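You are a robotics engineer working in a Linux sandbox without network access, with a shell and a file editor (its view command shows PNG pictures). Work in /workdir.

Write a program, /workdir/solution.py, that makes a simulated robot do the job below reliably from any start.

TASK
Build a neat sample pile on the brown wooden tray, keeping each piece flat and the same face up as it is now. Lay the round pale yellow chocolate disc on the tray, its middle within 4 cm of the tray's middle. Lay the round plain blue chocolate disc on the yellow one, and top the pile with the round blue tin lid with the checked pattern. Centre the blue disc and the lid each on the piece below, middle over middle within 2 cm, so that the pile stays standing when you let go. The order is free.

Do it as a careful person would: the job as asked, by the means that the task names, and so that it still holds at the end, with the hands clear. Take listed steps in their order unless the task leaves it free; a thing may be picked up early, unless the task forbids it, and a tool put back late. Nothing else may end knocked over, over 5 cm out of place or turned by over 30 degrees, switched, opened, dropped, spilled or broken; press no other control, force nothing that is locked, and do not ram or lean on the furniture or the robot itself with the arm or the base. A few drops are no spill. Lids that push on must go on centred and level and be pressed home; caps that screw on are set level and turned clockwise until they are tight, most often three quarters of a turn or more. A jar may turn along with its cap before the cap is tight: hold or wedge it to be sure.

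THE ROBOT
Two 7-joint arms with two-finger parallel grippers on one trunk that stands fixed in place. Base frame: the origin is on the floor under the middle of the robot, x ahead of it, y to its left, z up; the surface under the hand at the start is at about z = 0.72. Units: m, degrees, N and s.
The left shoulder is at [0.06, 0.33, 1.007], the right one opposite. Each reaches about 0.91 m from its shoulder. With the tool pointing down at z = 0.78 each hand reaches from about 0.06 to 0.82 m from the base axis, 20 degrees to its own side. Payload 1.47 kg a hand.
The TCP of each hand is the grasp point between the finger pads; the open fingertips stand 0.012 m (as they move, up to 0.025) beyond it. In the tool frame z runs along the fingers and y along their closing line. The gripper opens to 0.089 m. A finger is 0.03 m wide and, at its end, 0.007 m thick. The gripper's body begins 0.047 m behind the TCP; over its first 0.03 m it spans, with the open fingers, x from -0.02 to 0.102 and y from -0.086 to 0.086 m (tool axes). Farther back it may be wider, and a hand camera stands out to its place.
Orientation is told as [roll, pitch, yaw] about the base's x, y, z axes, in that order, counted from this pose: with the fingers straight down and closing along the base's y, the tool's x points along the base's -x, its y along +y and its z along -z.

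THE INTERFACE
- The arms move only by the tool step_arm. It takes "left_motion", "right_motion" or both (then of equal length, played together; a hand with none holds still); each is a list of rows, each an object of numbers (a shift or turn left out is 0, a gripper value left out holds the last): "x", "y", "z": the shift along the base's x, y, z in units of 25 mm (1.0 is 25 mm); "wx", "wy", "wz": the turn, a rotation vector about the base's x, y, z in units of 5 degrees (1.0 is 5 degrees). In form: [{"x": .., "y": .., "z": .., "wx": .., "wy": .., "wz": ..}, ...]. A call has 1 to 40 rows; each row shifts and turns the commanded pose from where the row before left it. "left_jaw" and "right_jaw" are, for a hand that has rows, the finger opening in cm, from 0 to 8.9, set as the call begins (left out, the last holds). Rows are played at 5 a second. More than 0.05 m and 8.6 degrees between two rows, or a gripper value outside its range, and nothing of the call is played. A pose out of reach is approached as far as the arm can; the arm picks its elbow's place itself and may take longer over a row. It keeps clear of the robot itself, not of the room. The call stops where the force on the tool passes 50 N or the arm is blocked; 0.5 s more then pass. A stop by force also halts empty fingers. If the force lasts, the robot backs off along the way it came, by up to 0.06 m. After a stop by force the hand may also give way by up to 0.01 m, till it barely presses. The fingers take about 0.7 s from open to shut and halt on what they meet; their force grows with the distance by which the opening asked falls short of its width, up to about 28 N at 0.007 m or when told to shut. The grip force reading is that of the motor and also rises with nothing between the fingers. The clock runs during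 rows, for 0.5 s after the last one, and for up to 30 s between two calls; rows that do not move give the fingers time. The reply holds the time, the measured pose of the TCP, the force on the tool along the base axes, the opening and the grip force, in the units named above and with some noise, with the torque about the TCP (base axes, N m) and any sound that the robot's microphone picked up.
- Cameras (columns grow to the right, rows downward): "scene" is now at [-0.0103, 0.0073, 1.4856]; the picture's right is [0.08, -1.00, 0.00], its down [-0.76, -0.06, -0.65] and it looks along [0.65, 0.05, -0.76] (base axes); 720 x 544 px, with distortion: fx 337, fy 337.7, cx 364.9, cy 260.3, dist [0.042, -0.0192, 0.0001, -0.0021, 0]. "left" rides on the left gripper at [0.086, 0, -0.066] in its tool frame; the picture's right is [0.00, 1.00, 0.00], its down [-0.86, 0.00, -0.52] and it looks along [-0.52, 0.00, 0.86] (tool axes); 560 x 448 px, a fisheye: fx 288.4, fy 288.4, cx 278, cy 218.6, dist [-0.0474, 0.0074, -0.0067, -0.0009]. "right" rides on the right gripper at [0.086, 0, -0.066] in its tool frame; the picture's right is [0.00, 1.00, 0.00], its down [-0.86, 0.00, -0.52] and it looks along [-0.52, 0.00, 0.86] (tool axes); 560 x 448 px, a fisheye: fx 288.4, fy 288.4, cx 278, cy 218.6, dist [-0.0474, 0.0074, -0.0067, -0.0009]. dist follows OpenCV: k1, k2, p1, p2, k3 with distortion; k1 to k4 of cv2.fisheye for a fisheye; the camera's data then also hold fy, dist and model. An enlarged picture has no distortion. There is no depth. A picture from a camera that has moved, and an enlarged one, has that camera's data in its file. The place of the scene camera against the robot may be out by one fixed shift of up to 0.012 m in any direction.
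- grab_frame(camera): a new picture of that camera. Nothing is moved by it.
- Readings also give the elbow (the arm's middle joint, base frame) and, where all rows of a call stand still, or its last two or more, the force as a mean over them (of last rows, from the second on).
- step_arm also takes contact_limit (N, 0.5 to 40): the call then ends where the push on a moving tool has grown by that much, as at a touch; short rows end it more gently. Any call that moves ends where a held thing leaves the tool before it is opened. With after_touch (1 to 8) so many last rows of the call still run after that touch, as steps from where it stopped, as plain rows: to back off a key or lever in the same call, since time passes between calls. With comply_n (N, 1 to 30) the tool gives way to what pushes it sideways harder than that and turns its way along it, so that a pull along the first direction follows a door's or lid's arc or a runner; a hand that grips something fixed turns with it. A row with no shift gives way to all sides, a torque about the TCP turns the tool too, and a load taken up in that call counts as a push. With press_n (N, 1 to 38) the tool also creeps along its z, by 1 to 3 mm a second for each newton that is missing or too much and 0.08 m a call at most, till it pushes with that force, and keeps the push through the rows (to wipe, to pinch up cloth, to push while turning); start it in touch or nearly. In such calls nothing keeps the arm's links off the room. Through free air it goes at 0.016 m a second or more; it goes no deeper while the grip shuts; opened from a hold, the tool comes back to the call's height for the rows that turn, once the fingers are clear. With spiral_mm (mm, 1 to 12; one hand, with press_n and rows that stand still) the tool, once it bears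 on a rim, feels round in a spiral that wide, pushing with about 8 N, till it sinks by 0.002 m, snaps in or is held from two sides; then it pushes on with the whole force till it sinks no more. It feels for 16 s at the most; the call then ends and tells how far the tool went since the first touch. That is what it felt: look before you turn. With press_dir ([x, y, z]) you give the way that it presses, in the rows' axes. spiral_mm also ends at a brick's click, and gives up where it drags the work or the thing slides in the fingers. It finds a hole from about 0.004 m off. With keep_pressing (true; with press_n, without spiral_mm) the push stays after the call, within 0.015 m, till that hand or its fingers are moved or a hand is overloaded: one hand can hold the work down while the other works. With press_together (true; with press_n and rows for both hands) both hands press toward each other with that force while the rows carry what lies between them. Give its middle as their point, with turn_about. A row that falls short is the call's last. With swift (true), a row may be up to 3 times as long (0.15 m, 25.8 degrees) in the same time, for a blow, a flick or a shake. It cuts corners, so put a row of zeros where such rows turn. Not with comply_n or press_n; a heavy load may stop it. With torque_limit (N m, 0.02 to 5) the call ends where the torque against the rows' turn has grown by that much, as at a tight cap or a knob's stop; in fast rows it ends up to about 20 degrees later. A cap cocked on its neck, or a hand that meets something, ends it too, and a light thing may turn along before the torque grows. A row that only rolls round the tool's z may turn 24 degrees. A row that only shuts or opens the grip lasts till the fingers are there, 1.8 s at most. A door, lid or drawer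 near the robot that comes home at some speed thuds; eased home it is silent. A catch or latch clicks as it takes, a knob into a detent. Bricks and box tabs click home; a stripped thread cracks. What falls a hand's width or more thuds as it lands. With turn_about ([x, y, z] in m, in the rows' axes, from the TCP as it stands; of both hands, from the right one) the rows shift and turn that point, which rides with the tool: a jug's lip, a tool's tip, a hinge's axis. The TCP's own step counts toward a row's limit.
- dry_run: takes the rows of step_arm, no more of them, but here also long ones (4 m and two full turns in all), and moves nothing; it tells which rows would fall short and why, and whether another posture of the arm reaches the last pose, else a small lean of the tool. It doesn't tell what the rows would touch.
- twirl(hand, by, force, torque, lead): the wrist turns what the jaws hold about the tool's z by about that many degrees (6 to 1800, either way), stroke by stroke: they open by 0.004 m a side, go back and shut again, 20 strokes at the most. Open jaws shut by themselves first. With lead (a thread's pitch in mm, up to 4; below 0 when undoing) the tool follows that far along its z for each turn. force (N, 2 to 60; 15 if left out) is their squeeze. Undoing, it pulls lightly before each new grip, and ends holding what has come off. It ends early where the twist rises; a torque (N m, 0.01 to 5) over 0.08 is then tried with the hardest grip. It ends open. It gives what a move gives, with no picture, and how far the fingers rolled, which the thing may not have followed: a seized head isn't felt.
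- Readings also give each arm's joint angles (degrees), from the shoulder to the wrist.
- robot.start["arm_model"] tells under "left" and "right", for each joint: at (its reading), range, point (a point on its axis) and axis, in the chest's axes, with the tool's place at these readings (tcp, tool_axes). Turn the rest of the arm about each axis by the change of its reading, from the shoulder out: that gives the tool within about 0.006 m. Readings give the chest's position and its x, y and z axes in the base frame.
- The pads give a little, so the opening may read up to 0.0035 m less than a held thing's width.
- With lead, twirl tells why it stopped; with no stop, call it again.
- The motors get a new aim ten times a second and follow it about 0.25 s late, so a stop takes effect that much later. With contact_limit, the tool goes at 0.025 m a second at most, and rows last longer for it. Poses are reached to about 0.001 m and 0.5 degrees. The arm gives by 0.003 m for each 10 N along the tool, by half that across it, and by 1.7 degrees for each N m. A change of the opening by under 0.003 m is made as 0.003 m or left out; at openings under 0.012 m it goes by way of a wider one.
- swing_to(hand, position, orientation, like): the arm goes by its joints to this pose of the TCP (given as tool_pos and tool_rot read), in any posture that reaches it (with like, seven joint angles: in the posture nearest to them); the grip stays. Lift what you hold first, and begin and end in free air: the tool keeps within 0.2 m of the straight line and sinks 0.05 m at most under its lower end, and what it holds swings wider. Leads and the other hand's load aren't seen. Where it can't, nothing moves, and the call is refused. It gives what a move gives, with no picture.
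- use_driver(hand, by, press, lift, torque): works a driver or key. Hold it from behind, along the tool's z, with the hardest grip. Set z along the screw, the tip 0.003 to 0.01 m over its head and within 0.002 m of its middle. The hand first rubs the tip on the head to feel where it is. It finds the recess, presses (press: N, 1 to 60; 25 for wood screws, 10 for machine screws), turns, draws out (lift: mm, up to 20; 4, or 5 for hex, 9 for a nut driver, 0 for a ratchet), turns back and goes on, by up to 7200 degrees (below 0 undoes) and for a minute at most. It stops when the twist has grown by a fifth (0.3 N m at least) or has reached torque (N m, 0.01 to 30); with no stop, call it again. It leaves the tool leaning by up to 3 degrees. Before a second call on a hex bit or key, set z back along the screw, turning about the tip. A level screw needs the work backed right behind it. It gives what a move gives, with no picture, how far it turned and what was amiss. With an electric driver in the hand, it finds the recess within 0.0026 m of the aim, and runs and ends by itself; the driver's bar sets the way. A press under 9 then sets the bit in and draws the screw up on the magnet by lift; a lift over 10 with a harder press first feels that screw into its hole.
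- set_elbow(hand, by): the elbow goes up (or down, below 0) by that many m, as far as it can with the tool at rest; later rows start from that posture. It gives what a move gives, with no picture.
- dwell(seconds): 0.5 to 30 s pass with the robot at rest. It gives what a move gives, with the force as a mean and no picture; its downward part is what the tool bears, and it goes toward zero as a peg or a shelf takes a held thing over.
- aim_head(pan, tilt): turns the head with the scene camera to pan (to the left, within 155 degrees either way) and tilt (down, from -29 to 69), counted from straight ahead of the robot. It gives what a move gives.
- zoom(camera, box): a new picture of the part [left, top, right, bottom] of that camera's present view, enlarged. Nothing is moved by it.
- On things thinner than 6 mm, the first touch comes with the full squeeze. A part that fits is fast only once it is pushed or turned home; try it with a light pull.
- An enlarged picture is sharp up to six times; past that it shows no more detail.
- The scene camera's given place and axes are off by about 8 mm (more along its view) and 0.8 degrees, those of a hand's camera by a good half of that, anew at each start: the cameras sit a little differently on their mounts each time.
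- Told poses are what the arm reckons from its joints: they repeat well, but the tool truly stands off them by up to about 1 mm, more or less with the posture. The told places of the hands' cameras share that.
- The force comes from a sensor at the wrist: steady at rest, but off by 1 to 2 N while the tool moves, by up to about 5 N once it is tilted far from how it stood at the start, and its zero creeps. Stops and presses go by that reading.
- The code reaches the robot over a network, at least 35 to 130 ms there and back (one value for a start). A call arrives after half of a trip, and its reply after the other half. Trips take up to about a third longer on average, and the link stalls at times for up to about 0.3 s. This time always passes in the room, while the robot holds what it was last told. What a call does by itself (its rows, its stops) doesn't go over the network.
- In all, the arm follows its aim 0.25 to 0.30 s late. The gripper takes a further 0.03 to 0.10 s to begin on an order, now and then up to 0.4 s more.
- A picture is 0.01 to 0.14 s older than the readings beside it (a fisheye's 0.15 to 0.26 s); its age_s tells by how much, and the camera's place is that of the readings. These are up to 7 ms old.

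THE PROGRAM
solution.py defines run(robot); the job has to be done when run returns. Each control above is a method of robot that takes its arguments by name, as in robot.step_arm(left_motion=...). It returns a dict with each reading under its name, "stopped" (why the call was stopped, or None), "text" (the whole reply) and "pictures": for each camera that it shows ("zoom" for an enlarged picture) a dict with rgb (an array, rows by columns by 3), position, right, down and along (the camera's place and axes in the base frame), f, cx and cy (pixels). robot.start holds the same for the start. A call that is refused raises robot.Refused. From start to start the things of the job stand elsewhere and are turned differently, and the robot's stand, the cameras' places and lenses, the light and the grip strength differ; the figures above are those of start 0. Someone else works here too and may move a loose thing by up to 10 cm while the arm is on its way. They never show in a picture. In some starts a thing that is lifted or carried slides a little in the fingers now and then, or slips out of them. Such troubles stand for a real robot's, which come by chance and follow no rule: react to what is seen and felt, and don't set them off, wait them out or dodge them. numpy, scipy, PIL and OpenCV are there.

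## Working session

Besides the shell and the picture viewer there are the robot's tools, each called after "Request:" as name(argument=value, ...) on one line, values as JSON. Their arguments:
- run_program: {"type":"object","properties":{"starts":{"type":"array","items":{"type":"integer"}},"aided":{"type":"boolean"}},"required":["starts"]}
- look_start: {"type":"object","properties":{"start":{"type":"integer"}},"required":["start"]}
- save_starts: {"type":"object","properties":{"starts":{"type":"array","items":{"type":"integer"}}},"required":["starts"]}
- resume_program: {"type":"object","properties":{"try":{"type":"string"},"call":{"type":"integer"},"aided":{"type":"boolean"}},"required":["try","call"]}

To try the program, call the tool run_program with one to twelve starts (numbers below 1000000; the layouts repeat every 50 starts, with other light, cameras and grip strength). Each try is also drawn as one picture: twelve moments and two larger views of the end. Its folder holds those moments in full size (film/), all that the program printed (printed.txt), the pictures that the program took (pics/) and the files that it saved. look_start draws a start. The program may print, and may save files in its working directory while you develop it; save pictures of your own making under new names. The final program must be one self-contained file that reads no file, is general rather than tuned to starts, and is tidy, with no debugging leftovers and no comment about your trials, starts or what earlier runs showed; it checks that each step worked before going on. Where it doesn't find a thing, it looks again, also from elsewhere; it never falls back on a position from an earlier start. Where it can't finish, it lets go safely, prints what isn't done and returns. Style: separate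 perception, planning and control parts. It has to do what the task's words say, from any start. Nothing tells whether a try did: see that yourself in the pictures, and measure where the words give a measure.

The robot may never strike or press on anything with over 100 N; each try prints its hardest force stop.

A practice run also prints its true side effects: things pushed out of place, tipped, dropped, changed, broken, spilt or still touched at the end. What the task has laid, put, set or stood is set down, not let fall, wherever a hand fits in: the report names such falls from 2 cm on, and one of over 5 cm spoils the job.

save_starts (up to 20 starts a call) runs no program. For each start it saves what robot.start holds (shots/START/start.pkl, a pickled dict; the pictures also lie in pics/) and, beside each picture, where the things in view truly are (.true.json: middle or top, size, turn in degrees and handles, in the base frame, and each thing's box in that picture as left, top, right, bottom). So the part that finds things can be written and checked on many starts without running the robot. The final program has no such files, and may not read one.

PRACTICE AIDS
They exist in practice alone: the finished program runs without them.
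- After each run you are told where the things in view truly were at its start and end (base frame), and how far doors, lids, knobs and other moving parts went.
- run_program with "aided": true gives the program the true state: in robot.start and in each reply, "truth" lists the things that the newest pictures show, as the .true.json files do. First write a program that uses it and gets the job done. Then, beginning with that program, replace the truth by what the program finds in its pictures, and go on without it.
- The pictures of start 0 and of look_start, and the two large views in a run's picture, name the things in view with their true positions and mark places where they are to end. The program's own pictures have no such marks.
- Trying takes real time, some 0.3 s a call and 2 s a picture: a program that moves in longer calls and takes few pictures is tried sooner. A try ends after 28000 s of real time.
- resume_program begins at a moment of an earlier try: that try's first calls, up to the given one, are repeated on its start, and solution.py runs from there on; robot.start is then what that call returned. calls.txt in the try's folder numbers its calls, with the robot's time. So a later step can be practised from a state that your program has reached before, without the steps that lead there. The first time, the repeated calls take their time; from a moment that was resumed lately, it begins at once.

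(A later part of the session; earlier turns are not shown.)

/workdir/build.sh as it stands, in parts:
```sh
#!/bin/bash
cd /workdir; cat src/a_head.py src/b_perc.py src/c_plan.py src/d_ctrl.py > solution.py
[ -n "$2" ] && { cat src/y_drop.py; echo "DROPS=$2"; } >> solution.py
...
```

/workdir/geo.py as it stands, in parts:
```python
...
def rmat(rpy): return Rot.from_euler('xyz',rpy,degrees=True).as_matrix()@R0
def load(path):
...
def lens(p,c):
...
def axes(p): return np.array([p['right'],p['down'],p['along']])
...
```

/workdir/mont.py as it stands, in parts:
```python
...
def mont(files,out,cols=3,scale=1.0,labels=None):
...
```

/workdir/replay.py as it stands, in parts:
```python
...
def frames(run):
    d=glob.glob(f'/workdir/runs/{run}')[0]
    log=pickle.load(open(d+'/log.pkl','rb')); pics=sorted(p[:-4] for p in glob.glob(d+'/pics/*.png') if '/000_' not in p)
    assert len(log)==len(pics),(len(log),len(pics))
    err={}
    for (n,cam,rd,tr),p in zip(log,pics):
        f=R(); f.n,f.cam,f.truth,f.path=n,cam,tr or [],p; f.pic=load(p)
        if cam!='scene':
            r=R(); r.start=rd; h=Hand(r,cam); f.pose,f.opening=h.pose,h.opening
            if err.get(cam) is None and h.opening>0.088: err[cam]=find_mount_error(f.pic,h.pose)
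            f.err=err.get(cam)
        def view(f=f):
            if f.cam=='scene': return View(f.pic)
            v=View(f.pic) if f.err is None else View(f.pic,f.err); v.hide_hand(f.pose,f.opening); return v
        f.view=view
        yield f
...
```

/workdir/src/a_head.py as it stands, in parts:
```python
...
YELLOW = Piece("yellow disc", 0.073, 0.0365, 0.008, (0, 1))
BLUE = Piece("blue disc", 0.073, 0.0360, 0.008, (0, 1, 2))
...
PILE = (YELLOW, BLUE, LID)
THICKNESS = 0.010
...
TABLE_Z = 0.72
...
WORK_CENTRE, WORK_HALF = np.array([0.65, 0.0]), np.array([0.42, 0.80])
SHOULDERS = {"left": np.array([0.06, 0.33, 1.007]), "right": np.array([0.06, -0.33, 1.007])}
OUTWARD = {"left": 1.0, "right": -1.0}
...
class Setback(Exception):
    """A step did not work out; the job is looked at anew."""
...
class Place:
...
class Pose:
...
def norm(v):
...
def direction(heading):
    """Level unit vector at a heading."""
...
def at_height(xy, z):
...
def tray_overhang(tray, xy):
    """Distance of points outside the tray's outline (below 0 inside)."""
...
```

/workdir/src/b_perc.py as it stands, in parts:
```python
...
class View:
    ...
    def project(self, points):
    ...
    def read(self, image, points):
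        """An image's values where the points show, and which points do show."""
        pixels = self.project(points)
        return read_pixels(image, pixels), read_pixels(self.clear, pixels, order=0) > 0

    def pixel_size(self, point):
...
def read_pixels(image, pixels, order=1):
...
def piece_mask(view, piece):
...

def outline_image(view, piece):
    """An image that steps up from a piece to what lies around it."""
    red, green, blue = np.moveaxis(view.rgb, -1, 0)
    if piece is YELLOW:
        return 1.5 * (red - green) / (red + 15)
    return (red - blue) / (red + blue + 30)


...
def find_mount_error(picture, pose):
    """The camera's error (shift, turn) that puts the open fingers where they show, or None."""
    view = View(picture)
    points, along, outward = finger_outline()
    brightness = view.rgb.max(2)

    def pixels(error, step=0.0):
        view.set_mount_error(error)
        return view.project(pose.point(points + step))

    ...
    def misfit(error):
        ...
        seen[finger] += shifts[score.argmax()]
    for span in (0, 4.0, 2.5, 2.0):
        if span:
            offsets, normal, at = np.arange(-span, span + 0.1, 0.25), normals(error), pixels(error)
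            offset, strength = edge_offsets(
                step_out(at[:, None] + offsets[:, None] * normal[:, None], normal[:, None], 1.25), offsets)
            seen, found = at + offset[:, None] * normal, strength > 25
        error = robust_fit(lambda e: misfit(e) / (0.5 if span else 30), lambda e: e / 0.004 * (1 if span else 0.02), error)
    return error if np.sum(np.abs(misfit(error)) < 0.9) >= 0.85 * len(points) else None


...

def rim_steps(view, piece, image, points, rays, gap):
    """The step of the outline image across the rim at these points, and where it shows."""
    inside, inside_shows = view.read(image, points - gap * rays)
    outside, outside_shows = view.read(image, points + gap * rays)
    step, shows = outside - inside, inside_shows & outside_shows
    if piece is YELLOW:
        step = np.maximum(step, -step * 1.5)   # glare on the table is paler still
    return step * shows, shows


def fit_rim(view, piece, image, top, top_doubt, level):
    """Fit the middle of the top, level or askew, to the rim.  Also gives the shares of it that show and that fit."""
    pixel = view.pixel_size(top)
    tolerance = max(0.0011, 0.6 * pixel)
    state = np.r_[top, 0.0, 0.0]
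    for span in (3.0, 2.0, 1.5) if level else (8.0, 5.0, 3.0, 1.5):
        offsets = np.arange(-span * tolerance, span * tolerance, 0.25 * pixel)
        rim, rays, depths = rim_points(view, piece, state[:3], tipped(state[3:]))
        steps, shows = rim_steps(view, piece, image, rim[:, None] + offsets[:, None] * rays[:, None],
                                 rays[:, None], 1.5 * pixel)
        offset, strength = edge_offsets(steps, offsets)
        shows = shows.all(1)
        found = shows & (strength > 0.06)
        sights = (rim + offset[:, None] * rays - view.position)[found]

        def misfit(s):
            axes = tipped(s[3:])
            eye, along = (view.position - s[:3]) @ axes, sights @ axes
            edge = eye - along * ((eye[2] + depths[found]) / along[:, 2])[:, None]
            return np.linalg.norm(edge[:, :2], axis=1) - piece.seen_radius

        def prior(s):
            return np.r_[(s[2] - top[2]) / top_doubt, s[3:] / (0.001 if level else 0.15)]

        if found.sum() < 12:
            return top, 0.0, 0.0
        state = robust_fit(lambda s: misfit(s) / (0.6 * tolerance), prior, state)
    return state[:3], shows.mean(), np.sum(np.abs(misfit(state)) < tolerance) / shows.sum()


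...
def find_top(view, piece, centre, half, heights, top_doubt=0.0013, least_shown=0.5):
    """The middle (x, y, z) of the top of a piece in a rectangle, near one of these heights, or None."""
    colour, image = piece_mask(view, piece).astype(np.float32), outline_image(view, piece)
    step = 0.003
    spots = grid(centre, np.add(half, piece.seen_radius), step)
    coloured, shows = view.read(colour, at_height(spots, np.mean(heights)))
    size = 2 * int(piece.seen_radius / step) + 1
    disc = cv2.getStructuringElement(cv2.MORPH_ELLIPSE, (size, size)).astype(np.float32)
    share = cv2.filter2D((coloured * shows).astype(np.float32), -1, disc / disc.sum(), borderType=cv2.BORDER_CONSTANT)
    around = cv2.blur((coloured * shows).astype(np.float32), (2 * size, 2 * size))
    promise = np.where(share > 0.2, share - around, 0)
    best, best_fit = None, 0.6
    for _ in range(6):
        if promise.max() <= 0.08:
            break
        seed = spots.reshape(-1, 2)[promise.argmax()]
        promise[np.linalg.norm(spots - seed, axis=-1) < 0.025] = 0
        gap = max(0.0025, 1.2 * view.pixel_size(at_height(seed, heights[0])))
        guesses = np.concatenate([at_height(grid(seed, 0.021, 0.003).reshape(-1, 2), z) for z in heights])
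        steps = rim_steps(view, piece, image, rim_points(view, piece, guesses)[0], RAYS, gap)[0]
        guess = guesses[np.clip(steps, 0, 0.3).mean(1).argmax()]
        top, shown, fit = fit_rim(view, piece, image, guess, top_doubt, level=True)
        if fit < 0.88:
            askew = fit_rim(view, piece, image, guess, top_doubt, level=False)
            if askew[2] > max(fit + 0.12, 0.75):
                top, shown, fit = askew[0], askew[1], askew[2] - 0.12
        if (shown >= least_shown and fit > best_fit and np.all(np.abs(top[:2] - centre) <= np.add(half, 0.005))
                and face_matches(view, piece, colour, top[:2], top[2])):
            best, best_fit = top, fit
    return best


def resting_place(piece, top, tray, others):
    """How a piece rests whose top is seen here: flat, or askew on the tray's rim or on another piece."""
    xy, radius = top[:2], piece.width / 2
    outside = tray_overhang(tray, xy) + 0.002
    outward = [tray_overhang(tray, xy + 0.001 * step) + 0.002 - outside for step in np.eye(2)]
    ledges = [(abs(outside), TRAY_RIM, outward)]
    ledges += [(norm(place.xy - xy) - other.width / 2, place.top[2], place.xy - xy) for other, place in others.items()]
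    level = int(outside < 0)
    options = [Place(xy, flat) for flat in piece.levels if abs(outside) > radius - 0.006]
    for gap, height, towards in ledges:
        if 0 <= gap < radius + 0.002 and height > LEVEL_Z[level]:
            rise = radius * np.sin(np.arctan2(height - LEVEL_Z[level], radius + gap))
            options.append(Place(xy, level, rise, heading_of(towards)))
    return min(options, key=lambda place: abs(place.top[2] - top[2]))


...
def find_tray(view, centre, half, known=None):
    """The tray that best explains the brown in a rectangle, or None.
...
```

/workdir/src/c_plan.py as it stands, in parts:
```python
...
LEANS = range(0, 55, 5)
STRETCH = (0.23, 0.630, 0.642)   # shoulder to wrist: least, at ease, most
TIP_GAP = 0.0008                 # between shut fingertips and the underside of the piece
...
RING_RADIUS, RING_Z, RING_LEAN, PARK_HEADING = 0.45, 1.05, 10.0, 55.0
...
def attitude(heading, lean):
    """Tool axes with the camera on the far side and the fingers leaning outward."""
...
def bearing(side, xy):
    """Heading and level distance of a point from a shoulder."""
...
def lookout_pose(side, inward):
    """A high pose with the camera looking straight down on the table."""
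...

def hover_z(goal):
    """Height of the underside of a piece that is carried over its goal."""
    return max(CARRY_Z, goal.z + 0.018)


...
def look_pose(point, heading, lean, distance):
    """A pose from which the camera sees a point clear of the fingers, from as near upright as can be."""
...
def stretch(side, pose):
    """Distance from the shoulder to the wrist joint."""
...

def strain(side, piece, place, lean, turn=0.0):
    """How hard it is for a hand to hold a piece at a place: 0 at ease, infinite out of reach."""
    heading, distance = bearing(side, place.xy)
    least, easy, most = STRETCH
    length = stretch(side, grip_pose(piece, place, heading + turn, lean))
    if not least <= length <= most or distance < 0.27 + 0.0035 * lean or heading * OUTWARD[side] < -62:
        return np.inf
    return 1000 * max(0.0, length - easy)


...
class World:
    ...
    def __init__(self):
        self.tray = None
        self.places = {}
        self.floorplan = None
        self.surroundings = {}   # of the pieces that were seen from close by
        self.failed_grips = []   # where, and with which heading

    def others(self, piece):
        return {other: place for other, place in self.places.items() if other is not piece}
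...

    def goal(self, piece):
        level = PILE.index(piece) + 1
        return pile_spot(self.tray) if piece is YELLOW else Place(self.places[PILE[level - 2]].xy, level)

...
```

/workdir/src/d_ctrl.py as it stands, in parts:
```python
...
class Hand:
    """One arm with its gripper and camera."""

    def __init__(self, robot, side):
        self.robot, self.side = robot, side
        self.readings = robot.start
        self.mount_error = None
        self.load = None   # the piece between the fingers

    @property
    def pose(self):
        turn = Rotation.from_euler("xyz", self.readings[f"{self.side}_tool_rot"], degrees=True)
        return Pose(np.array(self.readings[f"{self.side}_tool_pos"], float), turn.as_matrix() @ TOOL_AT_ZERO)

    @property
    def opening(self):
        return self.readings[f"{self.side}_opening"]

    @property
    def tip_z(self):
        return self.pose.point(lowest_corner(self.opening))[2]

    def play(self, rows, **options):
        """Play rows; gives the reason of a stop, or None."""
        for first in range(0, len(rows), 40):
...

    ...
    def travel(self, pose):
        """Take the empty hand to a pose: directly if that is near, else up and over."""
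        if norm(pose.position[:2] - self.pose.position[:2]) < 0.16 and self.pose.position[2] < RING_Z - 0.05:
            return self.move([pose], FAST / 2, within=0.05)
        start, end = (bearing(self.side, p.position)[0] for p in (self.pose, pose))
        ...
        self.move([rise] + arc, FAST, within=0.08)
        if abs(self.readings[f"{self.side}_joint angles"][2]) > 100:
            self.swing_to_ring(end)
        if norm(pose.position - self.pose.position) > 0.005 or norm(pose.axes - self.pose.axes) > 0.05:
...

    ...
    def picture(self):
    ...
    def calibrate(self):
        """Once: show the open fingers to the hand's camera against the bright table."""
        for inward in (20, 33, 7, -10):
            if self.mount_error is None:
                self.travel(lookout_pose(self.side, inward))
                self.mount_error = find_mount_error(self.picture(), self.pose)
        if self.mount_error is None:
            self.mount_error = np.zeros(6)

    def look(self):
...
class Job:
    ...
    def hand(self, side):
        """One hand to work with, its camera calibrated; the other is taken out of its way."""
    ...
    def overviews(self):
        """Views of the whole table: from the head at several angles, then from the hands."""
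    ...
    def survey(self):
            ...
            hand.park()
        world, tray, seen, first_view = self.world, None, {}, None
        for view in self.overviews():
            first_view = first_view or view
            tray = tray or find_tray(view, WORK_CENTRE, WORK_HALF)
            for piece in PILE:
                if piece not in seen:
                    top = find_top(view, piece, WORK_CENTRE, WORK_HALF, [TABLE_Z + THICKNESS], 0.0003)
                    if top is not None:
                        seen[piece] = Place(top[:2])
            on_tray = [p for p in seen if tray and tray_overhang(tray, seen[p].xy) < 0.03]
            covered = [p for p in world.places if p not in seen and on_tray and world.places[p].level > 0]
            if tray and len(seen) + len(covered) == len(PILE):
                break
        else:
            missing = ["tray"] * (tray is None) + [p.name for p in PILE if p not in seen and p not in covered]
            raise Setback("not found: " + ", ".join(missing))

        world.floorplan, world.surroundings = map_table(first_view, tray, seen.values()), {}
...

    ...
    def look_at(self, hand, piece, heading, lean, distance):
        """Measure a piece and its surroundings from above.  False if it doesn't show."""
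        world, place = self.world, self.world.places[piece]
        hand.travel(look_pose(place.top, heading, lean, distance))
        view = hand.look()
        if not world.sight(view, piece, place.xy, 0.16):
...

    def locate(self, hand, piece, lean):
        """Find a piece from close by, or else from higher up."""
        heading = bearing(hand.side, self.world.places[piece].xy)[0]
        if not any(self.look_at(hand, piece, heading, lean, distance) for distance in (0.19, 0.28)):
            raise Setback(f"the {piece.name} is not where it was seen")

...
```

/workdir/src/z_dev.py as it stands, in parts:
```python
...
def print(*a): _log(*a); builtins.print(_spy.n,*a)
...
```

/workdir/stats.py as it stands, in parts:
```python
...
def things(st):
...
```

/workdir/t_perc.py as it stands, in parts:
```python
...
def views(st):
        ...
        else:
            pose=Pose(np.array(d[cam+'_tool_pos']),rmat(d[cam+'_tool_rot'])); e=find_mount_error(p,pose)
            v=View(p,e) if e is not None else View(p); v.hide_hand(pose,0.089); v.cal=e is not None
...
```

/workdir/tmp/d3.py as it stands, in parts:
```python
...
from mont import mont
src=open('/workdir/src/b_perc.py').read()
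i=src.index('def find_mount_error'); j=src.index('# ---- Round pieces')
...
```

```bash
cd /workdir && cat > tmp/d4.py <<'E'
import sys,re; sys.path.insert(0,'/workdir')
from replay import *
from geo import rmat
rows=[]
for t in sorted(glob.glob('/workdir/runs/*/trace.txt')):
    for l in open(t):
        m=re.match(r'(\d+) t\S+ ([lr]) \[(.*?)\] (\[.*?\]) (\[.*?\]) .*j(\[.*?\])',l)
        if not m: continue
        side={'l':'left','r':'right'}[m[2]]; p=Pose(np.array(eval(m[4])),rmat(eval(m[5]))); j=eval(m[6])
        hd,dist=bearing(side,p.position); lean=np.degrees(np.arcsin(p.axes[2,0]))
        rows.append((t.split('/')[-2],int(m[1]),m[2],m[3],dist,hd,lean,p.position[2],stretch(side,p),j))
rows=[r for r in rows if r[1]>4]
for r in sorted(rows,key=lambda r:r[8])[:70]: print('%s %d %s [%s] d%.3f h%.0f lean %.0f z%.3f s%.3f'%r[:9],r[9])
E
python3 tmp/d4.py
```

```text
009_start8 122 r [look_at travel] d0.338 h8 lean 30 z0.828 s0.149 [31, -15, -7, 173, 52, -12, -38]
006_start1 13 r [look_at travel] d0.295 h-8 lean 15 z0.799 s0.160 [-25, -21, 28, 175, 24, 10, 0]
009_start8 103 r [look_at travel] d0.339 h8 lean 25 z0.824 s0.166 [3, -16, 19, 171, 49, 0, -35]
009_start8 124 r [look_at travel] d0.338 h5 lean 25 z0.789 s0.175 [66, -15, -66, 172, 16, -8, -45]
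006_start1 11 r [look_at travel] d0.310 h-8 lean 15 z0.833 s0.179 [-22, -27, 20, 171, 21, 20, -14]
009_start8 45 r [look_at travel] d0.386 h13 lean 30 z0.829 s0.196 [43, -7, -20, 166, 36, -12, -28]
008_start10 16 r [look_at travel] d0.295 h-16 lean 5 z0.809 s0.202 [-31, -19, 18, 167, 12, 26, -8]
006_start5 60 l [look_at travel] d0.393 h4 lean 30 z0.819 s0.203 [23, -3, -23, 167, 12, -14, -9]
009_start8 153 r [look_at travel] d0.397 h13 lean 30 z0.820 s0.208 [88, -95, -88, 159, -115, 78, 55]
009_start14 25 r [look_at travel] d0.346 h13 lean 15 z0.798 s0.209 [-13, -9, 32, 165, 25, 8, -18]
006_start5 62 l [look_at travel] d0.395 h4 lean 30 z0.786 s0.210 [21, 7, -28, 166, -12, -23, 10]
009_start16 40 l [look_at travel] d0.419 h-4 lean 35 z0.816 s0.217 [18, 4, -15, 164, -3, -23, 3]
008_start4 104 l [look_at travel] d0.374 h-3 lean 20 z0.794 s0.218 [-23, -2, 32, 164, 20, -1, -15]
009_start14 23 r [look_at travel] d0.350 h13 lean 15 z0.834 s0.219 [-13, -18, 31, 163, 25, 19, -17]
006_start2 95 l [look_at travel] d0.393 h-24 lean 25 z0.789 s0.221 [-26, 12, 65, 155, 72, -17, -62]
008_start10 14 r [look_at travel] d0.305 h-17 lean 5 z0.843 s0.221 [-32, -24, 17, 164, 12, 35, -8]
009_start16 42 l [look_at travel] d0.415 h-7 lean 35 z0.780 s0.222 [18, 14, -13, 163, -6, -32, 6]
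008_start4 102 l [look_at travel] d0.376 h-2 lean 20 z0.829 s0.223 [-21, -11, 29, 162, 24, 8, -17]
009_start8 132 r [take] d0.387 h8 lean 25 z0.776 s0.224 [114, -15, -108, 163, 18, -11, -44]
006_start5 41 l [look_at travel] d0.296 h6 lean -0 z0.813 s0.227 [-29, -18, 26, 162, 14, 34, -10]
006_start1 15 r [take straddle] d0.362 h-10 lean 15 z0.754 s0.228 [-64, 11, 43, 155, -74, 6, 70]
006_start1 16 r [take straddle set_jaw] d0.362 h-10 lean 15 z0.753 s0.228 [-64, 11, 42, 154, -75, 6, 71]
009_start8 126 r [take straddle] d0.387 h8 lean 25 z0.754 s0.228 [128, -20, -122, 162, 21, -17, -48]
009_start8 127 r [take straddle set_jaw] d0.387 h8 lean 25 z0.754 s0.228 [127, -20, -121, 162, 20, -16, -48]
006_start1 23 r [take] d0.365 h-10 lean 15 z0.775 s0.228 [-79, 2, 62, 160, -39, 4, 40]
006_start2 93 l [look_at travel] d0.404 h-22 lean 25 z0.823 s0.230 [1, -4, 28, 160, 36, -2, -28]
009_start8 131 r [take grip set_jaw] d0.387 h8 lean 25 z0.744 s0.230 [131, -23, -125, 161, 21, -19, -50]
006_start1 17 r [take straddle feel_down] d0.362 h-10 lean 15 z0.738 s0.231 [-61, 15, 38, 151, -87, 8, 81]
009_start8 129 r [take straddle] d0.387 h8 lean 25 z0.744 s0.231 [131, -23, -125, 161, 21, -19, -50]
006_start1 18 r [take straddle] d0.362 h-10 lean 15 z0.743 s0.231 [-62, 14, 39, 152, -82, 8, 76]
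009_start8 128 r [take straddle feel_down] d0.387 h8 lean 25 z0.739 s0.232 [133, -24, -127, 161, 22, -20, -50]
007_start4 358 l [look_at travel] d0.369 h-3 lean 15 z0.799 s0.232 [-1, -5, 4, 162, 0, 8, 0]
006_start1 20 r [straddle] d0.364 h-10 lean 15 z0.742 s0.233 [-62, 14, 39, 152, -81, 8, 76]
006_start1 22 r [take grip set_jaw] d0.364 h-10 lean 15 z0.743 s0.233 [-62, 14, 40, 152, -81, 8, 75]
007_start4 356 l [look_at travel] d0.372 h-2 lean 15 z0.834 s0.240 [-1, -11, 3, 160, 1, 16, -1]
009_start13 64 l [look_at travel] d0.412 h-14 lean 25 z0.789 s0.240 [4, 5, 13, 160, 14, -11, -11]
006_start5 86 l [look_at travel] d0.433 h-23 lean 30 z0.820 s0.244 [32, 6, 3, 141, 113, -6, -102]
006_start5 88 l [look_at travel] d0.429 h-23 lean 30 z0.785 s0.245 [51, 13, -19, 137, 137, 0, -127]
008_start10 24 r [take] d0.345 h-16 lean 5 z0.773 s0.247 [-37, -1, 21, 159, 1, 16, -1]
009_start13 62 l [look_at travel] d0.421 h-13 lean 25 z0.824 s0.248 [-20, -1, 37, 158, 20, -1, -15]
009_start16 14 l [look_at travel] d0.449 h-44 lean 35 z0.815 s0.248 [62, 8, -22, 158, -12, -21, 11]
006_start5 39 l [look_at travel] d0.309 h5 lean -0 z0.847 s0.249 [-29, -21, 26, 158, 14, 42, -10]
008_start10 19 r [take straddle set_jaw] d0.346 h-16 lean 5 z0.751 s0.249 [-37, 4, 19, 158, -7, 12, 5]
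008_start10 18 r [take straddle] d0.346 h-16 lean 5 z0.751 s0.249 [-37, 4, 19, 158, -7, 12, 5]
008_start10 23 r [take grip set_jaw] d0.345 h-16 lean 5 z0.741 s0.249 [-36, 7, 17, 158, -11, 9, 7]
008_start10 21 r [take straddle] d0.345 h-16 lean 5 z0.740 s0.249 [-36, 7, 17, 158, -11, 9, 7]
008_start10 20 r [take straddle feel_down] d0.345 h-16 lean 5 z0.736 s0.250 [-35, 8, 15, 158, -13, 8, 9]
006_start2 97 l [take straddle] d0.417 h-24 lean 25 z0.752 s0.252 [-20, 29, 57, 150, 62, -29, -61]
006_start5 108 l [look_at travel] d0.442 h-22 lean 30 z0.820 s0.253 [-9, 4, 38, 156, 32, -11, -26]
006_start5 110 l [look_at travel] d0.439 h-22 lean 30 z0.784 s0.253 [-7, 14, 36, 156, 30, -21, -27]
006_start3 67 l [look_at travel] d0.410 h-30 lean 20 z0.793 s0.254 [-6, 3, 31, 156, -25, 0, 19]
006_start2 98 l [take straddle feel_down] d0.417 h-24 lean 25 z0.738 s0.256 [-20, 33, 55, 150, 57, -32, -59]
006_start7 84 l [look_at travel] d0.395 h-26 lean 15 z0.799 s0.258 [-10, 0, 36, 157, 2, 8, -1]
009_start18 66 l [look_at travel] d0.431 h-37 lean 25 z0.824 s0.258 [-13, 0, 50, 157, 0, -2, 0]
006_start5 70 l [take] d0.443 h4 lean 30 z0.776 s0.259 [18, 16, -27, 155, -21, -22, 20]
009_start16 66 l [look_at travel] d0.463 h-28 lean 35 z0.815 s0.260 [53, 11, -29, 155, -18, -21, 17]
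009_start16 16 l [look_at travel] d0.456 h-46 lean 35 z0.780 s0.261 [62, 18, -19, 155, -12, -29, 12]
009_start18 68 l [look_at travel] d0.436 h-36 lean 25 z0.789 s0.263 [23, 11, -1, 144, -83, -5, 71]
006_start5 44 l [take straddle set_jaw] d0.339 h6 lean 0 z0.750 s0.264 [-34, 5, 26, 155, -8, 19, 5]
006_start5 43 l [take straddle] d0.339 h6 lean 0 z0.750 s0.264 [-34, 5, 27, 155, -7, 19, 5]
006_start5 48 l [take grip set_jaw] d0.339 h6 lean 0 z0.740 s0.264 [-33, 8, 25, 155, -11, 17, 8]
006_start5 46 l [take straddle] d0.339 h6 lean 0 z0.739 s0.264 [-33, 8, 25, 155, -11, 17, 8]
006_start5 49 l [take] d0.340 h6 lean 0 z0.772 s0.264 [-34, 0, 28, 155, 0, 24, 0]
006_start5 45 l [take straddle feel_down] d0.340 h6 lean 0 z0.735 s0.265 [-32, 9, 24, 155, -13, 16, 9]
006_start5 65 l [take straddle set_jaw] d0.442 h4 lean 30 z0.754 s0.265 [16, 21, -25, 154, -22, -25, 22]
006_start5 64 l [take straddle] d0.442 h4 lean 30 z0.754 s0.265 [16, 21, -25, 154, -22, -25, 22]
009_start18 87 l [look_at travel] d0.440 h-35 lean 25 z0.824 s0.267 [-56, -18, 102, 147, 74, 12, -57]
006_start5 69 l [take grip set_jaw] d0.443 h4 lean 30 z0.745 s0.268 [17, 24, -25, 154, -20, -28, 21]
006_start5 67 l [take straddle] d0.443 h4 lean 30 z0.744 s0.268 [17, 24, -25, 154, -20, -28, 21]
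006_start5 66 l [take straddle feel_down] d0.442 h4 lean 30 z0.740 s0.269 [16, 25, -25, 153, -21, -29, 22]
```

```bash
cd /workdir && cat >> tmp/d4.py <<'E'
print()
for i,r in enumerate(rows):
    if 'grip' in r[3] and (abs(r[9][2])>50 or abs(r[9][4])>80):
        nxt=next((q for q in rows[i:] if 'carry' in q[3] and q[0]==r[0]),None)
        print('%s %d %s [%s] d%.3f h%.0f lean %.0f z%.3f s%.3f'%r[:9],r[9],'->',nxt and nxt[9])
print()
for r in rows:
    if r[7]>1.04 and (abs(r[9][2])>55 or r[9][1]<-30 or abs(r[9][4])>40): print('%s %d %s [%s] d%.3f h%.0f lean %.0f z%.3f s%.3f'%r[:9],r[9])
E
python3 tmp/d4.py | tail -n +71 | cut -c1-170 | head -70; python3 - <<'E'
import pickle
d=pickle.load(open('/workdir/shots/0/start.pkl','rb'))
for j in d['arm_model']['right']['joints'] if 'joints' in d['arm_model']['right'] else d['arm_model']['right']: print(j)
E
```

```text
006_start1 22 r [take grip set_jaw] d0.364 h-10 lean 15 z0.743 s0.233 [-62, 14, 40, 152, -81, 8, 75] -> [-16, 58, 46, 84, -55, 45, 30]
006_start5 94 l [take grip set_jaw] d0.480 h-23 lean 30 z0.740 s0.305 [50, 27, -19, 127, 136, 4, -123] -> [44, 28, -15, 123, 93, 0, -79]
009_start18 74 l [take grip set_jaw] d0.490 h-36 lean 25 z0.739 s0.326 [20, 27, 5, 127, -105, -2, 94] -> [10, 25, 14, 130, -62, 1, 51]
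009_start18 95 l [take grip set_jaw] d0.499 h-34 lean 25 z0.740 s0.334 [-85, -42, 126, 130, 102, 23, -75] -> [-118, -66, 123, 83, 77, 42, -39]
009_start8 131 r [take grip set_jaw] d0.387 h8 lean 25 z0.744 s0.230 [131, -23, -125, 161, 21, -19, -50] -> [172, -63, -131, 80, -69, 37, 36]
009_start8 180 r [take grip set_jaw] d0.532 h27 lean 30 z0.744 s0.354 [126, -92, -100, 130, -123, 66, 57] -> [157, -94, -91, 85, -114, 63, 41]

006_start1 38 r [park travel] d0.450 h-55 lean 10 z1.050 s0.429 [-147, 48, 117, 116, -46, 81, 35]
006_start2 117 l [park travel] d0.450 h55 lean 10 z1.050 s0.429 [15, -29, -57, 119, -29, 69, 22]
006_start5 100 l [park travel] d0.450 h55 lean 10 z1.049 s0.429 [93, 15, -152, 120, 8, 63, -7]
009_start8 145 r [park travel] d0.450 h-55 lean 10 z1.050 s0.429 [61, -86, -48, 113, -77, 120, 52]
009_start8 152 r [look_at travel] d0.451 h13 lean 10 z1.050 s0.432 [118, -72, -56, 113, -66, 104, 48]
009_start8 155 r [park travel] d0.450 h-55 lean 10 z1.050 s0.429 [61, -87, -48, 113, -77, 120, 52]
009_start8 170 r [look_at travel] d0.450 h27 lean 10 z1.050 s0.433 [131, -69, -57, 113, -64, 102, 47]
009_start8 194 r [park travel] d0.449 h-55 lean 10 z1.050 s0.430 [64, -89, -45, 112, -79, 124, 53]
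at
range
point
axis
slides
tcp
tool_axes
```

```bash
cd /workdir && cp -r src tmp/src_v2 && (time python3 bench.py '009*' '006*' > tmp/bench_old.txt 2>&1; cat tmp/bench_old.txt | grep -v start8 | tail -50)
```

```text
009_start11 27 blue disc look [-0.8  2.7 -5.5] tilt 0 d0.34
009_start11 37 blue disc look [-1.   0.9 -4.9] tilt 0 d0.24
009_start11 39 blue disc look [-0.4  1.3 -5.8] tilt 0 d0.32
009_start11 49 blue disc look [-1.1  0.6 -5.1] tilt 0 d0.24
009_start11 51 blue disc look [ 0.1  1.3 -5.1] tilt 0 d0.32
009_start11 61 blue disc look [-1.1  0.8 -4.8] tilt 0 d0.24
009_start11 63 blue disc look [-0.4  1.4 -5.4] tilt 0 d0.32
009_start11 73 blue disc look [-1.1  0.6 -5. ] tilt 0 d0.24
009_start11 75 blue disc look [-0.   1.4 -5.5] tilt 0 d0.32
009_start11 97 blue disc look [-0.7  0.8 -5. ] tilt 0 d0.24
009_start11 99 blue disc look [-0.3  1.3 -5.7] tilt 0 d0.32
009_start11 109 blue disc look [-1.2  1.1 -4.8] tilt 0 d0.24
009_start11 111 blue disc look [-0.1  1.5 -5.4] tilt 0 d0.32
009_start11 121 blue disc look [-1.1  1.1 -4.6] tilt 0 d0.24
009_start11 123 blue disc look [-0.1  1.4 -5.2] tilt 0 d0.32
009_start11 133 blue disc look [-1.   0.8 -4.7] tilt 0 d0.24
009_start11 135 blue disc look [-0.1  1.2 -5.3] tilt 0 d0.32
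009_start13 60 yellow disc look [ 1.3 -0.9  5.9] tilt 0 d0.26
009_start13 86 blue disc look [ 2.2 -1.8  5.1] tilt 0 d0.25
009_start14 97 blue disc look [-4. -0. -8.] tilt 25 d0.19
009_start14 99 blue disc look [-3.1 -0.4 -4. ] tilt 25 d0.15
009_start14 108 blue disc held None tilt 23 d0.11
009_start15 65 blue disc held [-2.9  1.2 -0.3] tilt 0 d0.11
009_start16 41 tin lid look [1.5 3.5 4.2] tilt 0 d0.30
009_start19 76 tin lid look [ 3.9  1.3 -3.4] tilt 0 d0.20
009_start19 86 tin lid held [-3.6 -1.5 -1.8] tilt 0 d0.12
006_start3 35 blue disc look [-4.3  1.2  1.2] tilt 0 d0.31
006_start3 37 blue disc look [-3.8  0.9 -0.4] tilt 0 d0.35
006_start3 40 tin lid look None tilt 0 d0.25
006_start9 69 blue disc look [ 1.8 -3.7  3.6] tilt 0 d0.31
006_start9 71 tin lid look [11.2  5.4  8.2] tilt 0 d0.34
('blue disc', 'below') 12 med [-0.3 -0.1 -0.5] p90 [1.2 1.2 1.4]
('blue disc', 'held') 25 med [-0.  -0.1 -1.3] p90 [2.1 1.  2.8]
('blue disc', 'look') 149 med [-0.5  0.6 -1.1] p90 [1.3 1.4 4.8]
('blue disc', 'look-tilt') 3 med [-3.1 -0.  -4. ] p90 [3.9 0.6 7.2]
('blue disc', 'straddle') 33 med [-0.6  0.4 -1. ] p90 [1.1 0.9 1.1]
('blue disc', 'straddle-tilt') 1 med [-1.7 -0.2 -0.4] p90 [1.7 0.2 0.4]
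('tin lid', 'held') 24 med [-0.2 -0.2 -0.5] p90 [1.7 0.7 1.9]
('tin lid', 'look') 84 med [ 0.  -0.  -0.1] p90 [1.9 1.3 2.7]
('tin lid', 'straddle') 17 med [-0.5 -0.3 -0.3] p90 [1.3 1.  0.8]
('yellow disc', 'below') 12 med [-0.1  0.1 -0.8] p90 [0.8 1.  1.7]
('yellow disc', 'held') 29 med [ 0.  -0.1 -0.9] p90 [1.1 0.4 2.2]
('yellow disc', 'look') 85 med [ 0.1  0.1 -1. ] p90 [1.1 1.2 2.2]
('yellow disc', 'straddle') 26 med [ 0.2  0.2 -0.9] p90 [0.6 0.8 1.4]
real	1m14.748s
user	2m5.502s
sys	0m2.751s
```

```bash
cd /workdir && python3 - <<'E'
def sub(p,*pairs):
    s=open(p).read()
    for a,b in pairs:
        assert s.count(a)==1,(p,a,s.count(a))
        s=s.replace(a,b)
    open(p,'w').write(s)
sub('src/b_perc.py',
('''def outline_image(view, piece):
    """An image that steps up from a piece to what lies around it."""
    red, green, blue = np.moveaxis(view.rgb, -1, 0)
    if piece is YELLOW:
        return 1.5 * (red - green) / (red + 15)
    return (red - blue) / (red + blue + 30)
''','''def outline_images(view, piece):
    """Images of which at least one steps up from a piece to what lies around it."""
    red, green, blue = np.moveaxis(view.rgb, -1, 0)
    if piece is YELLOW:
        return [1.5 * (red - green) / (red + 15), 1.5 * blue / (green + 15)]   # wood is redder, glare whiter
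    return [(red - blue) / (red + blue + 30)]
'''),
('''def rim_steps(view, piece, image, points, rays, gap):
    """The step of the outline image across the rim at these points, and where it shows."""
    inside, inside_shows = view.read(image, points - gap * rays)
    outside, outside_shows = view.read(image, points + gap * rays)
    step, shows = outside - inside, inside_shows & outside_shows
    if piece is YELLOW:
        step = np.maximum(step, -step * 1.5)   # glare on the table is paler still
    return step * shows, shows
''','''def rim_steps(view, images, points, rays, gap):
    """The step of the outline images across the rim at these points, and where it shows."""
    inside, outside = view.project(points - gap * rays), view.project(points + gap * rays)
    shows = view.shows(inside) & view.shows(outside)
    steps = [read_pixels(image, outside) - read_pixels(image, inside) for image in images]
    return np.max(steps, axis=0) * shows, shows
'''),
('''        return read_pixels(image, pixels), read_pixels(self.clear, pixels, order=0) > 0
''','''        return read_pixels(image, pixels), self.shows(pixels)

    def shows(self, pixels):
        return read_pixels(self.clear, pixels, order=0) > 0
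'''),
('def fit_rim(view, piece, image, top,','def fit_rim(view, piece, images, top,'),
('''rim_steps(view, piece, image, rim[:, None] + offsets[:, None] * rays[:, None],
                                 rays[:, None], 1.5 * pixel)''','''rim_steps(view, images, rim[:, None] + offsets[:, None] * rays[:, None], rays[:, None], 1.5 * pixel)'''),
('colour, image = piece_mask(view, piece).astype(np.float32), outline_image(view, piece)','colour, images = piece_mask(view, piece).astype(np.float32), outline_images(view, piece)'),
('rim_steps(view, piece, image, rim_points','rim_steps(view, images, rim_points'),
('fit_rim(view, piece, image, guess, top_doubt, level=True)','fit_rim(view, piece, images, guess, top_doubt, level=True)'),
('fit_rim(view, piece, image, guess, top_doubt, level=False)','fit_rim(view, piece, images, guess, top_doubt, level=False)'),
('''    options = [Place(xy, flat) for flat in piece.levels if abs(outside) > radius - 0.006]
''','''    raised = level == 1 or any(gap < 0 for gap, _, _ in ledges)
    options = [Place(xy, flat) for flat in piece.levels if (flat > 0) == raised and abs(outside) > radius - 0.006]
'''),
('''    """The camera's error (shift, turn) that puts the open fingers where they show, or None."""''',
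 '''    """The camera's error (shift, turn) that puts the open fingers where they show, and the share of them that fits."""'''),
('''    return error if np.sum(np.abs(misfit(error)) < 0.9) >= 0.85 * len(points) else None''',
 '''    return error, np.sum(np.abs(misfit(error)) < 0.9) / len(points)'''),
)
sub('src/c_plan.py',
('STRETCH = (0.23, 0.630, 0.642)   # shoulder to wrist: least, at ease, most','STRETCH = (0.19, 0.265, 0.630, 0.642)   # shoulder to wrist: least, at ease from and to, most'),
('''    least, easy, most = STRETCH
''','''    least, easy_from, easy_to, most = STRETCH
'''),
('''    return 1000 * max(0.0, length - easy)''','''    return 1000 * max(0.0, easy_from - length, length - easy_to)'''),
('''def hover_z(goal):''','''def calibration_pose(side, inward):
    """A high pose in which the camera sees the fingers against the middle of the table."""
    heading = -OUTWARD[side] * inward
    return Pose(at_height((SHOULDERS[side] + 0.68 * direction(heading))[:2], RING_Z), attitude(heading, 55))


def hover_z(goal):'''),
('''def strain(side, piece, place, lean, turn=0.0):''','''def roomy_look_pose(side, point, heading, lean, distance):
    """A look pose that leans less than asked where the arm would have to fold up for it."""
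    poses = [look_pose(point, heading, less, distance) for less in range(lean, -1, -5)]
    return next((pose for pose in poses if stretch(side, pose) > 0.21), poses[-1])


def strain(side, piece, place, lean, turn=0.0):'''),
('''        self.failed_grips = []   # where, and with which heading
''','''        self.failed_grips = []   # where, and with which heading
        self.mirages = []        # pieces, and spots at which they did not show from close by
'''),
('''    def goal(self, piece):''','''    def doubts(self, piece, place):
        return any(other is piece and norm(place.xy - xy) < 0.13 for other, xy in self.mirages)

    def goal(self, piece):'''),
)
sub('src/d_ctrl.py',
('''    def play(self, rows, **options):''','''    @property
    def twisted(self):
        """Whether the arm has drifted into a posture that brings the elbow down when it reaches out."""
        joints = self.readings[f"{self.side}_joint angles"]
        return abs(joints[2]) > 90 or joints[1] < -40

    def play(self, rows, **options):'''),
('''        if norm(pose.position[:2] - self.pose.position[:2]) < 0.16 and self.pose.position[2] < RING_Z - 0.05:
''','''        near = norm(pose.position[:2] - self.pose.position[:2]) < 0.16 and self.pose.position[2] < RING_Z - 0.05
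        if near and not self.twisted:
'''),
('''        if abs(self.readings[f"{self.side}_joint angles"][2]) > 100:
''','''        if self.twisted:
'''),
('''        for inward in (20, 33, 7, -10):
            if self.mount_error is None:
                self.travel(lookout_pose(self.side, inward))
                self.mount_error = find_mount_error(self.picture(), self.pose)
        if self.mount_error is None:
            self.mount_error = np.zeros(6)
''','''        if self.mount_error is not None:
            return
        best, best_fit = np.zeros(6), 0.6
        for inward in (30, 15, 42, 0):
            self.travel(calibration_pose(self.side, inward))
            error, fit = find_mount_error(self.picture(), self.pose)
            if fit > best_fit:
                best, best_fit = error, fit
            if fit >= 0.85:
                break
        self.mount_error = best
'''),
('''        world, tray, seen, first_view = self.world, None, {}, None
        for view in self.overviews():
            first_view = first_view or view
            tray = tray or find_tray(view, WORK_CENTRE, WORK_HALF)
            for piece in PILE:
                if piece not in seen:
                    top = find_top(view, piece, WORK_CENTRE, WORK_HALF, [TABLE_Z + THICKNESS], 0.0003)
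                    if top is not None:
                        seen[piece] = Place(top[:2])
            on_tray = [p for p in seen if tray and tray_overhang(tray, seen[p].xy) < 0.03]
            covered = [p for p in world.places if p not in seen and on_tray and world.places[p].level > 0]
            if tray and len(seen) + len(covered) == len(PILE):
                break
        else:
            missing = ["tray"] * (tray is None) + [p.name for p in PILE if p not in seen and p not in covered]
            raise Setback("not found: " + ", ".join(missing))
''','''        world, tray, seen, sought, first_view = self.world, None, {}, PILE, None
        for view in self.overviews():
            first_view = first_view or view
            tray = tray or find_tray(view, WORK_CENTRE, WORK_HALF)
            for piece in sought:
                top = find_top(view, piece, WORK_CENTRE, WORK_HALF, [TABLE_Z + THICKNESS], 0.0003)
                if top is not None:
                    seen[piece] = Place(top[:2])
            on_tray = [p for p in seen if tray and tray_overhang(tray, seen[p].xy) < 0.03]
            covered = [p for p in world.places if p not in seen and on_tray and world.places[p].level > 0]
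            sought = [p for p in PILE if p not in seen or world.doubts(p, seen[p])]
            if tray and set(sought) <= set(covered):
                break
        missing = ["tray"] * (tray is None) + [p.name for p in PILE if p not in seen and p not in covered]
        if missing:
            raise Setback("not found: " + ", ".join(missing))
'''),
('''        hand.travel(look_pose(place.top, heading, lean, distance))
''','''        hand.travel(roomy_look_pose(hand.side, place.top, heading, lean, distance))
'''),
('''        heading = bearing(hand.side, self.world.places[piece].xy)[0]
        if not any(self.look_at(hand, piece, heading, lean, distance) for distance in (0.19, 0.28)):
''','''        xy = self.world.places[piece].xy
        if not any(self.look_at(hand, piece, bearing(hand.side, xy)[0], lean, distance) for distance in (0.19, 0.28)):
            self.world.mirages.append((piece, xy))
'''),
)
sub('replay.py',("err[cam]=find_mount_error(f.pic,h.pose)","e_,q_=find_mount_error(f.pic,h.pose); err[cam]=e_ if q_>=0.74 else None"))
sub('t_perc.py',("e=find_mount_error(p,pose)","e,q=find_mount_error(p,pose); e=e if q>0.7 else None"))
E
grep -n NOMOUNT ev.py; python3 bench.py '009*' '006*' > tmp/bench_new.txt 2>&1; grep yellow tmp/bench_new.txt; echo; grep yellow tmp/bench_old.txt | grep -v start8; python3 t_perc.py
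```

```text
27:        if 'find_mount_error None' in l: out.append(f'{n} NOMOUNT')
009_start13 60 yellow disc look [ 1.3 -0.9  5.9] tilt 0 d0.26
('yellow disc', 'below') 12 med [-0.1  0.2 -0.5] p90 [0.8 1.  1.7]
('yellow disc', 'held') 29 med [ 0.1 -0.1 -0.9] p90 [1.1 0.4 2.2]
('yellow disc', 'look') 85 med [ 0.2  0.2 -0.9] p90 [1.1 1.2 2.3]
('yellow disc', 'straddle') 26 med [ 0.1  0.2 -0.9] p90 [0.6 0.8 1.3]

009_start13 60 yellow disc look [ 1.3 -0.9  5.9] tilt 0 d0.26
('yellow disc', 'below') 12 med [-0.1  0.1 -0.8] p90 [0.8 1.  1.7]
('yellow disc', 'held') 29 med [ 0.  -0.1 -0.9] p90 [1.1 0.4 2.2]
('yellow disc', 'look') 85 med [ 0.1  0.1 -1. ] p90 [1.1 1.2 2.2]
('yellow disc', 'straddle') 26 med [ 0.2  0.2 -0.9] p90 [0.6 0.8 1.4]
scene yellow found 109 false [] missed [10]
scene blue found 100 false [] missed [1, 2, 23, 67, 73, 101, 102, 151, 152, 167]
scene lid found 108 false [] missed [122, 123]
scene tray found 110 false [] missed []
left yellow found 82 false [] missed []
left blue found 110 false [] missed []
left lid found 106 false [] missed []
left tray found 63 false [(14, 306), (104, 390)] missed []
right yellow found 96 false [] missed [122]
right blue found 80 false [(2, 381), (60, 234)] missed []
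right lid found 98 false [] missed [60]
right tray found 75 false [(18, 345), (25, 377), (53, 409), (100, 299), (110, 316), (129, 373), (153, 413), (159, 380)] missed []
nocal 1
```

```bash
cd /workdir && cat > tmp/d5.py <<'E'
import sys; sys.path.insert(0,'/workdir')
import os; os.chdir('/workdir')
from t_perc import *
from mont import mont
ims=[];lab=[]
def crop(v,xy,r=45):
    c=v.project(at_height(np.array(xy),0.73)).astype(int); im=cv2.copyMakeBorder(np.asarray(v.picture['rgb'])[:,:,::-1],100,100,100,100,0)
    return cv2.resize(im[c[1]+100-r:c[1]+100+r,c[0]+100-r:c[0]+100+r],(270,270),interpolation=cv2.INTER_CUBIC)
for st,cam,k in [(10,'scene','yellow')]+[(s,'scene','blue') for s in (1, 2, 23, 67, 73, 101, 102, 151, 152, 167)]+[(122,'scene','lid'),(123,'scene','lid'),(122,'right','yellow'),(60,'right','lid')]:
    v=dict(views(st))[cam]; ims.append(crop(v,things(st)[k])); lab.append(f'{st} {cam} {k}')
for st in (2,60):
    v=dict(views(st))['right']; r=find_top(v,BLUE,WORK_CENTRE,WORK_HALF,[0.73],0.0003); ims.append(crop(v,r[:2],70)); lab.append(f'{st} false blue')
v=dict(views(18))['right']; r=find_tray(v,WORK_CENTRE,WORK_HALF); ims.append(crop(v,r.xy,99)); lab.append('18 false tray')
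mont(ims,'tmp/m.png',6,1.0,lab)
E
python3 tmp/d5.py
```

```text
(no output)
```

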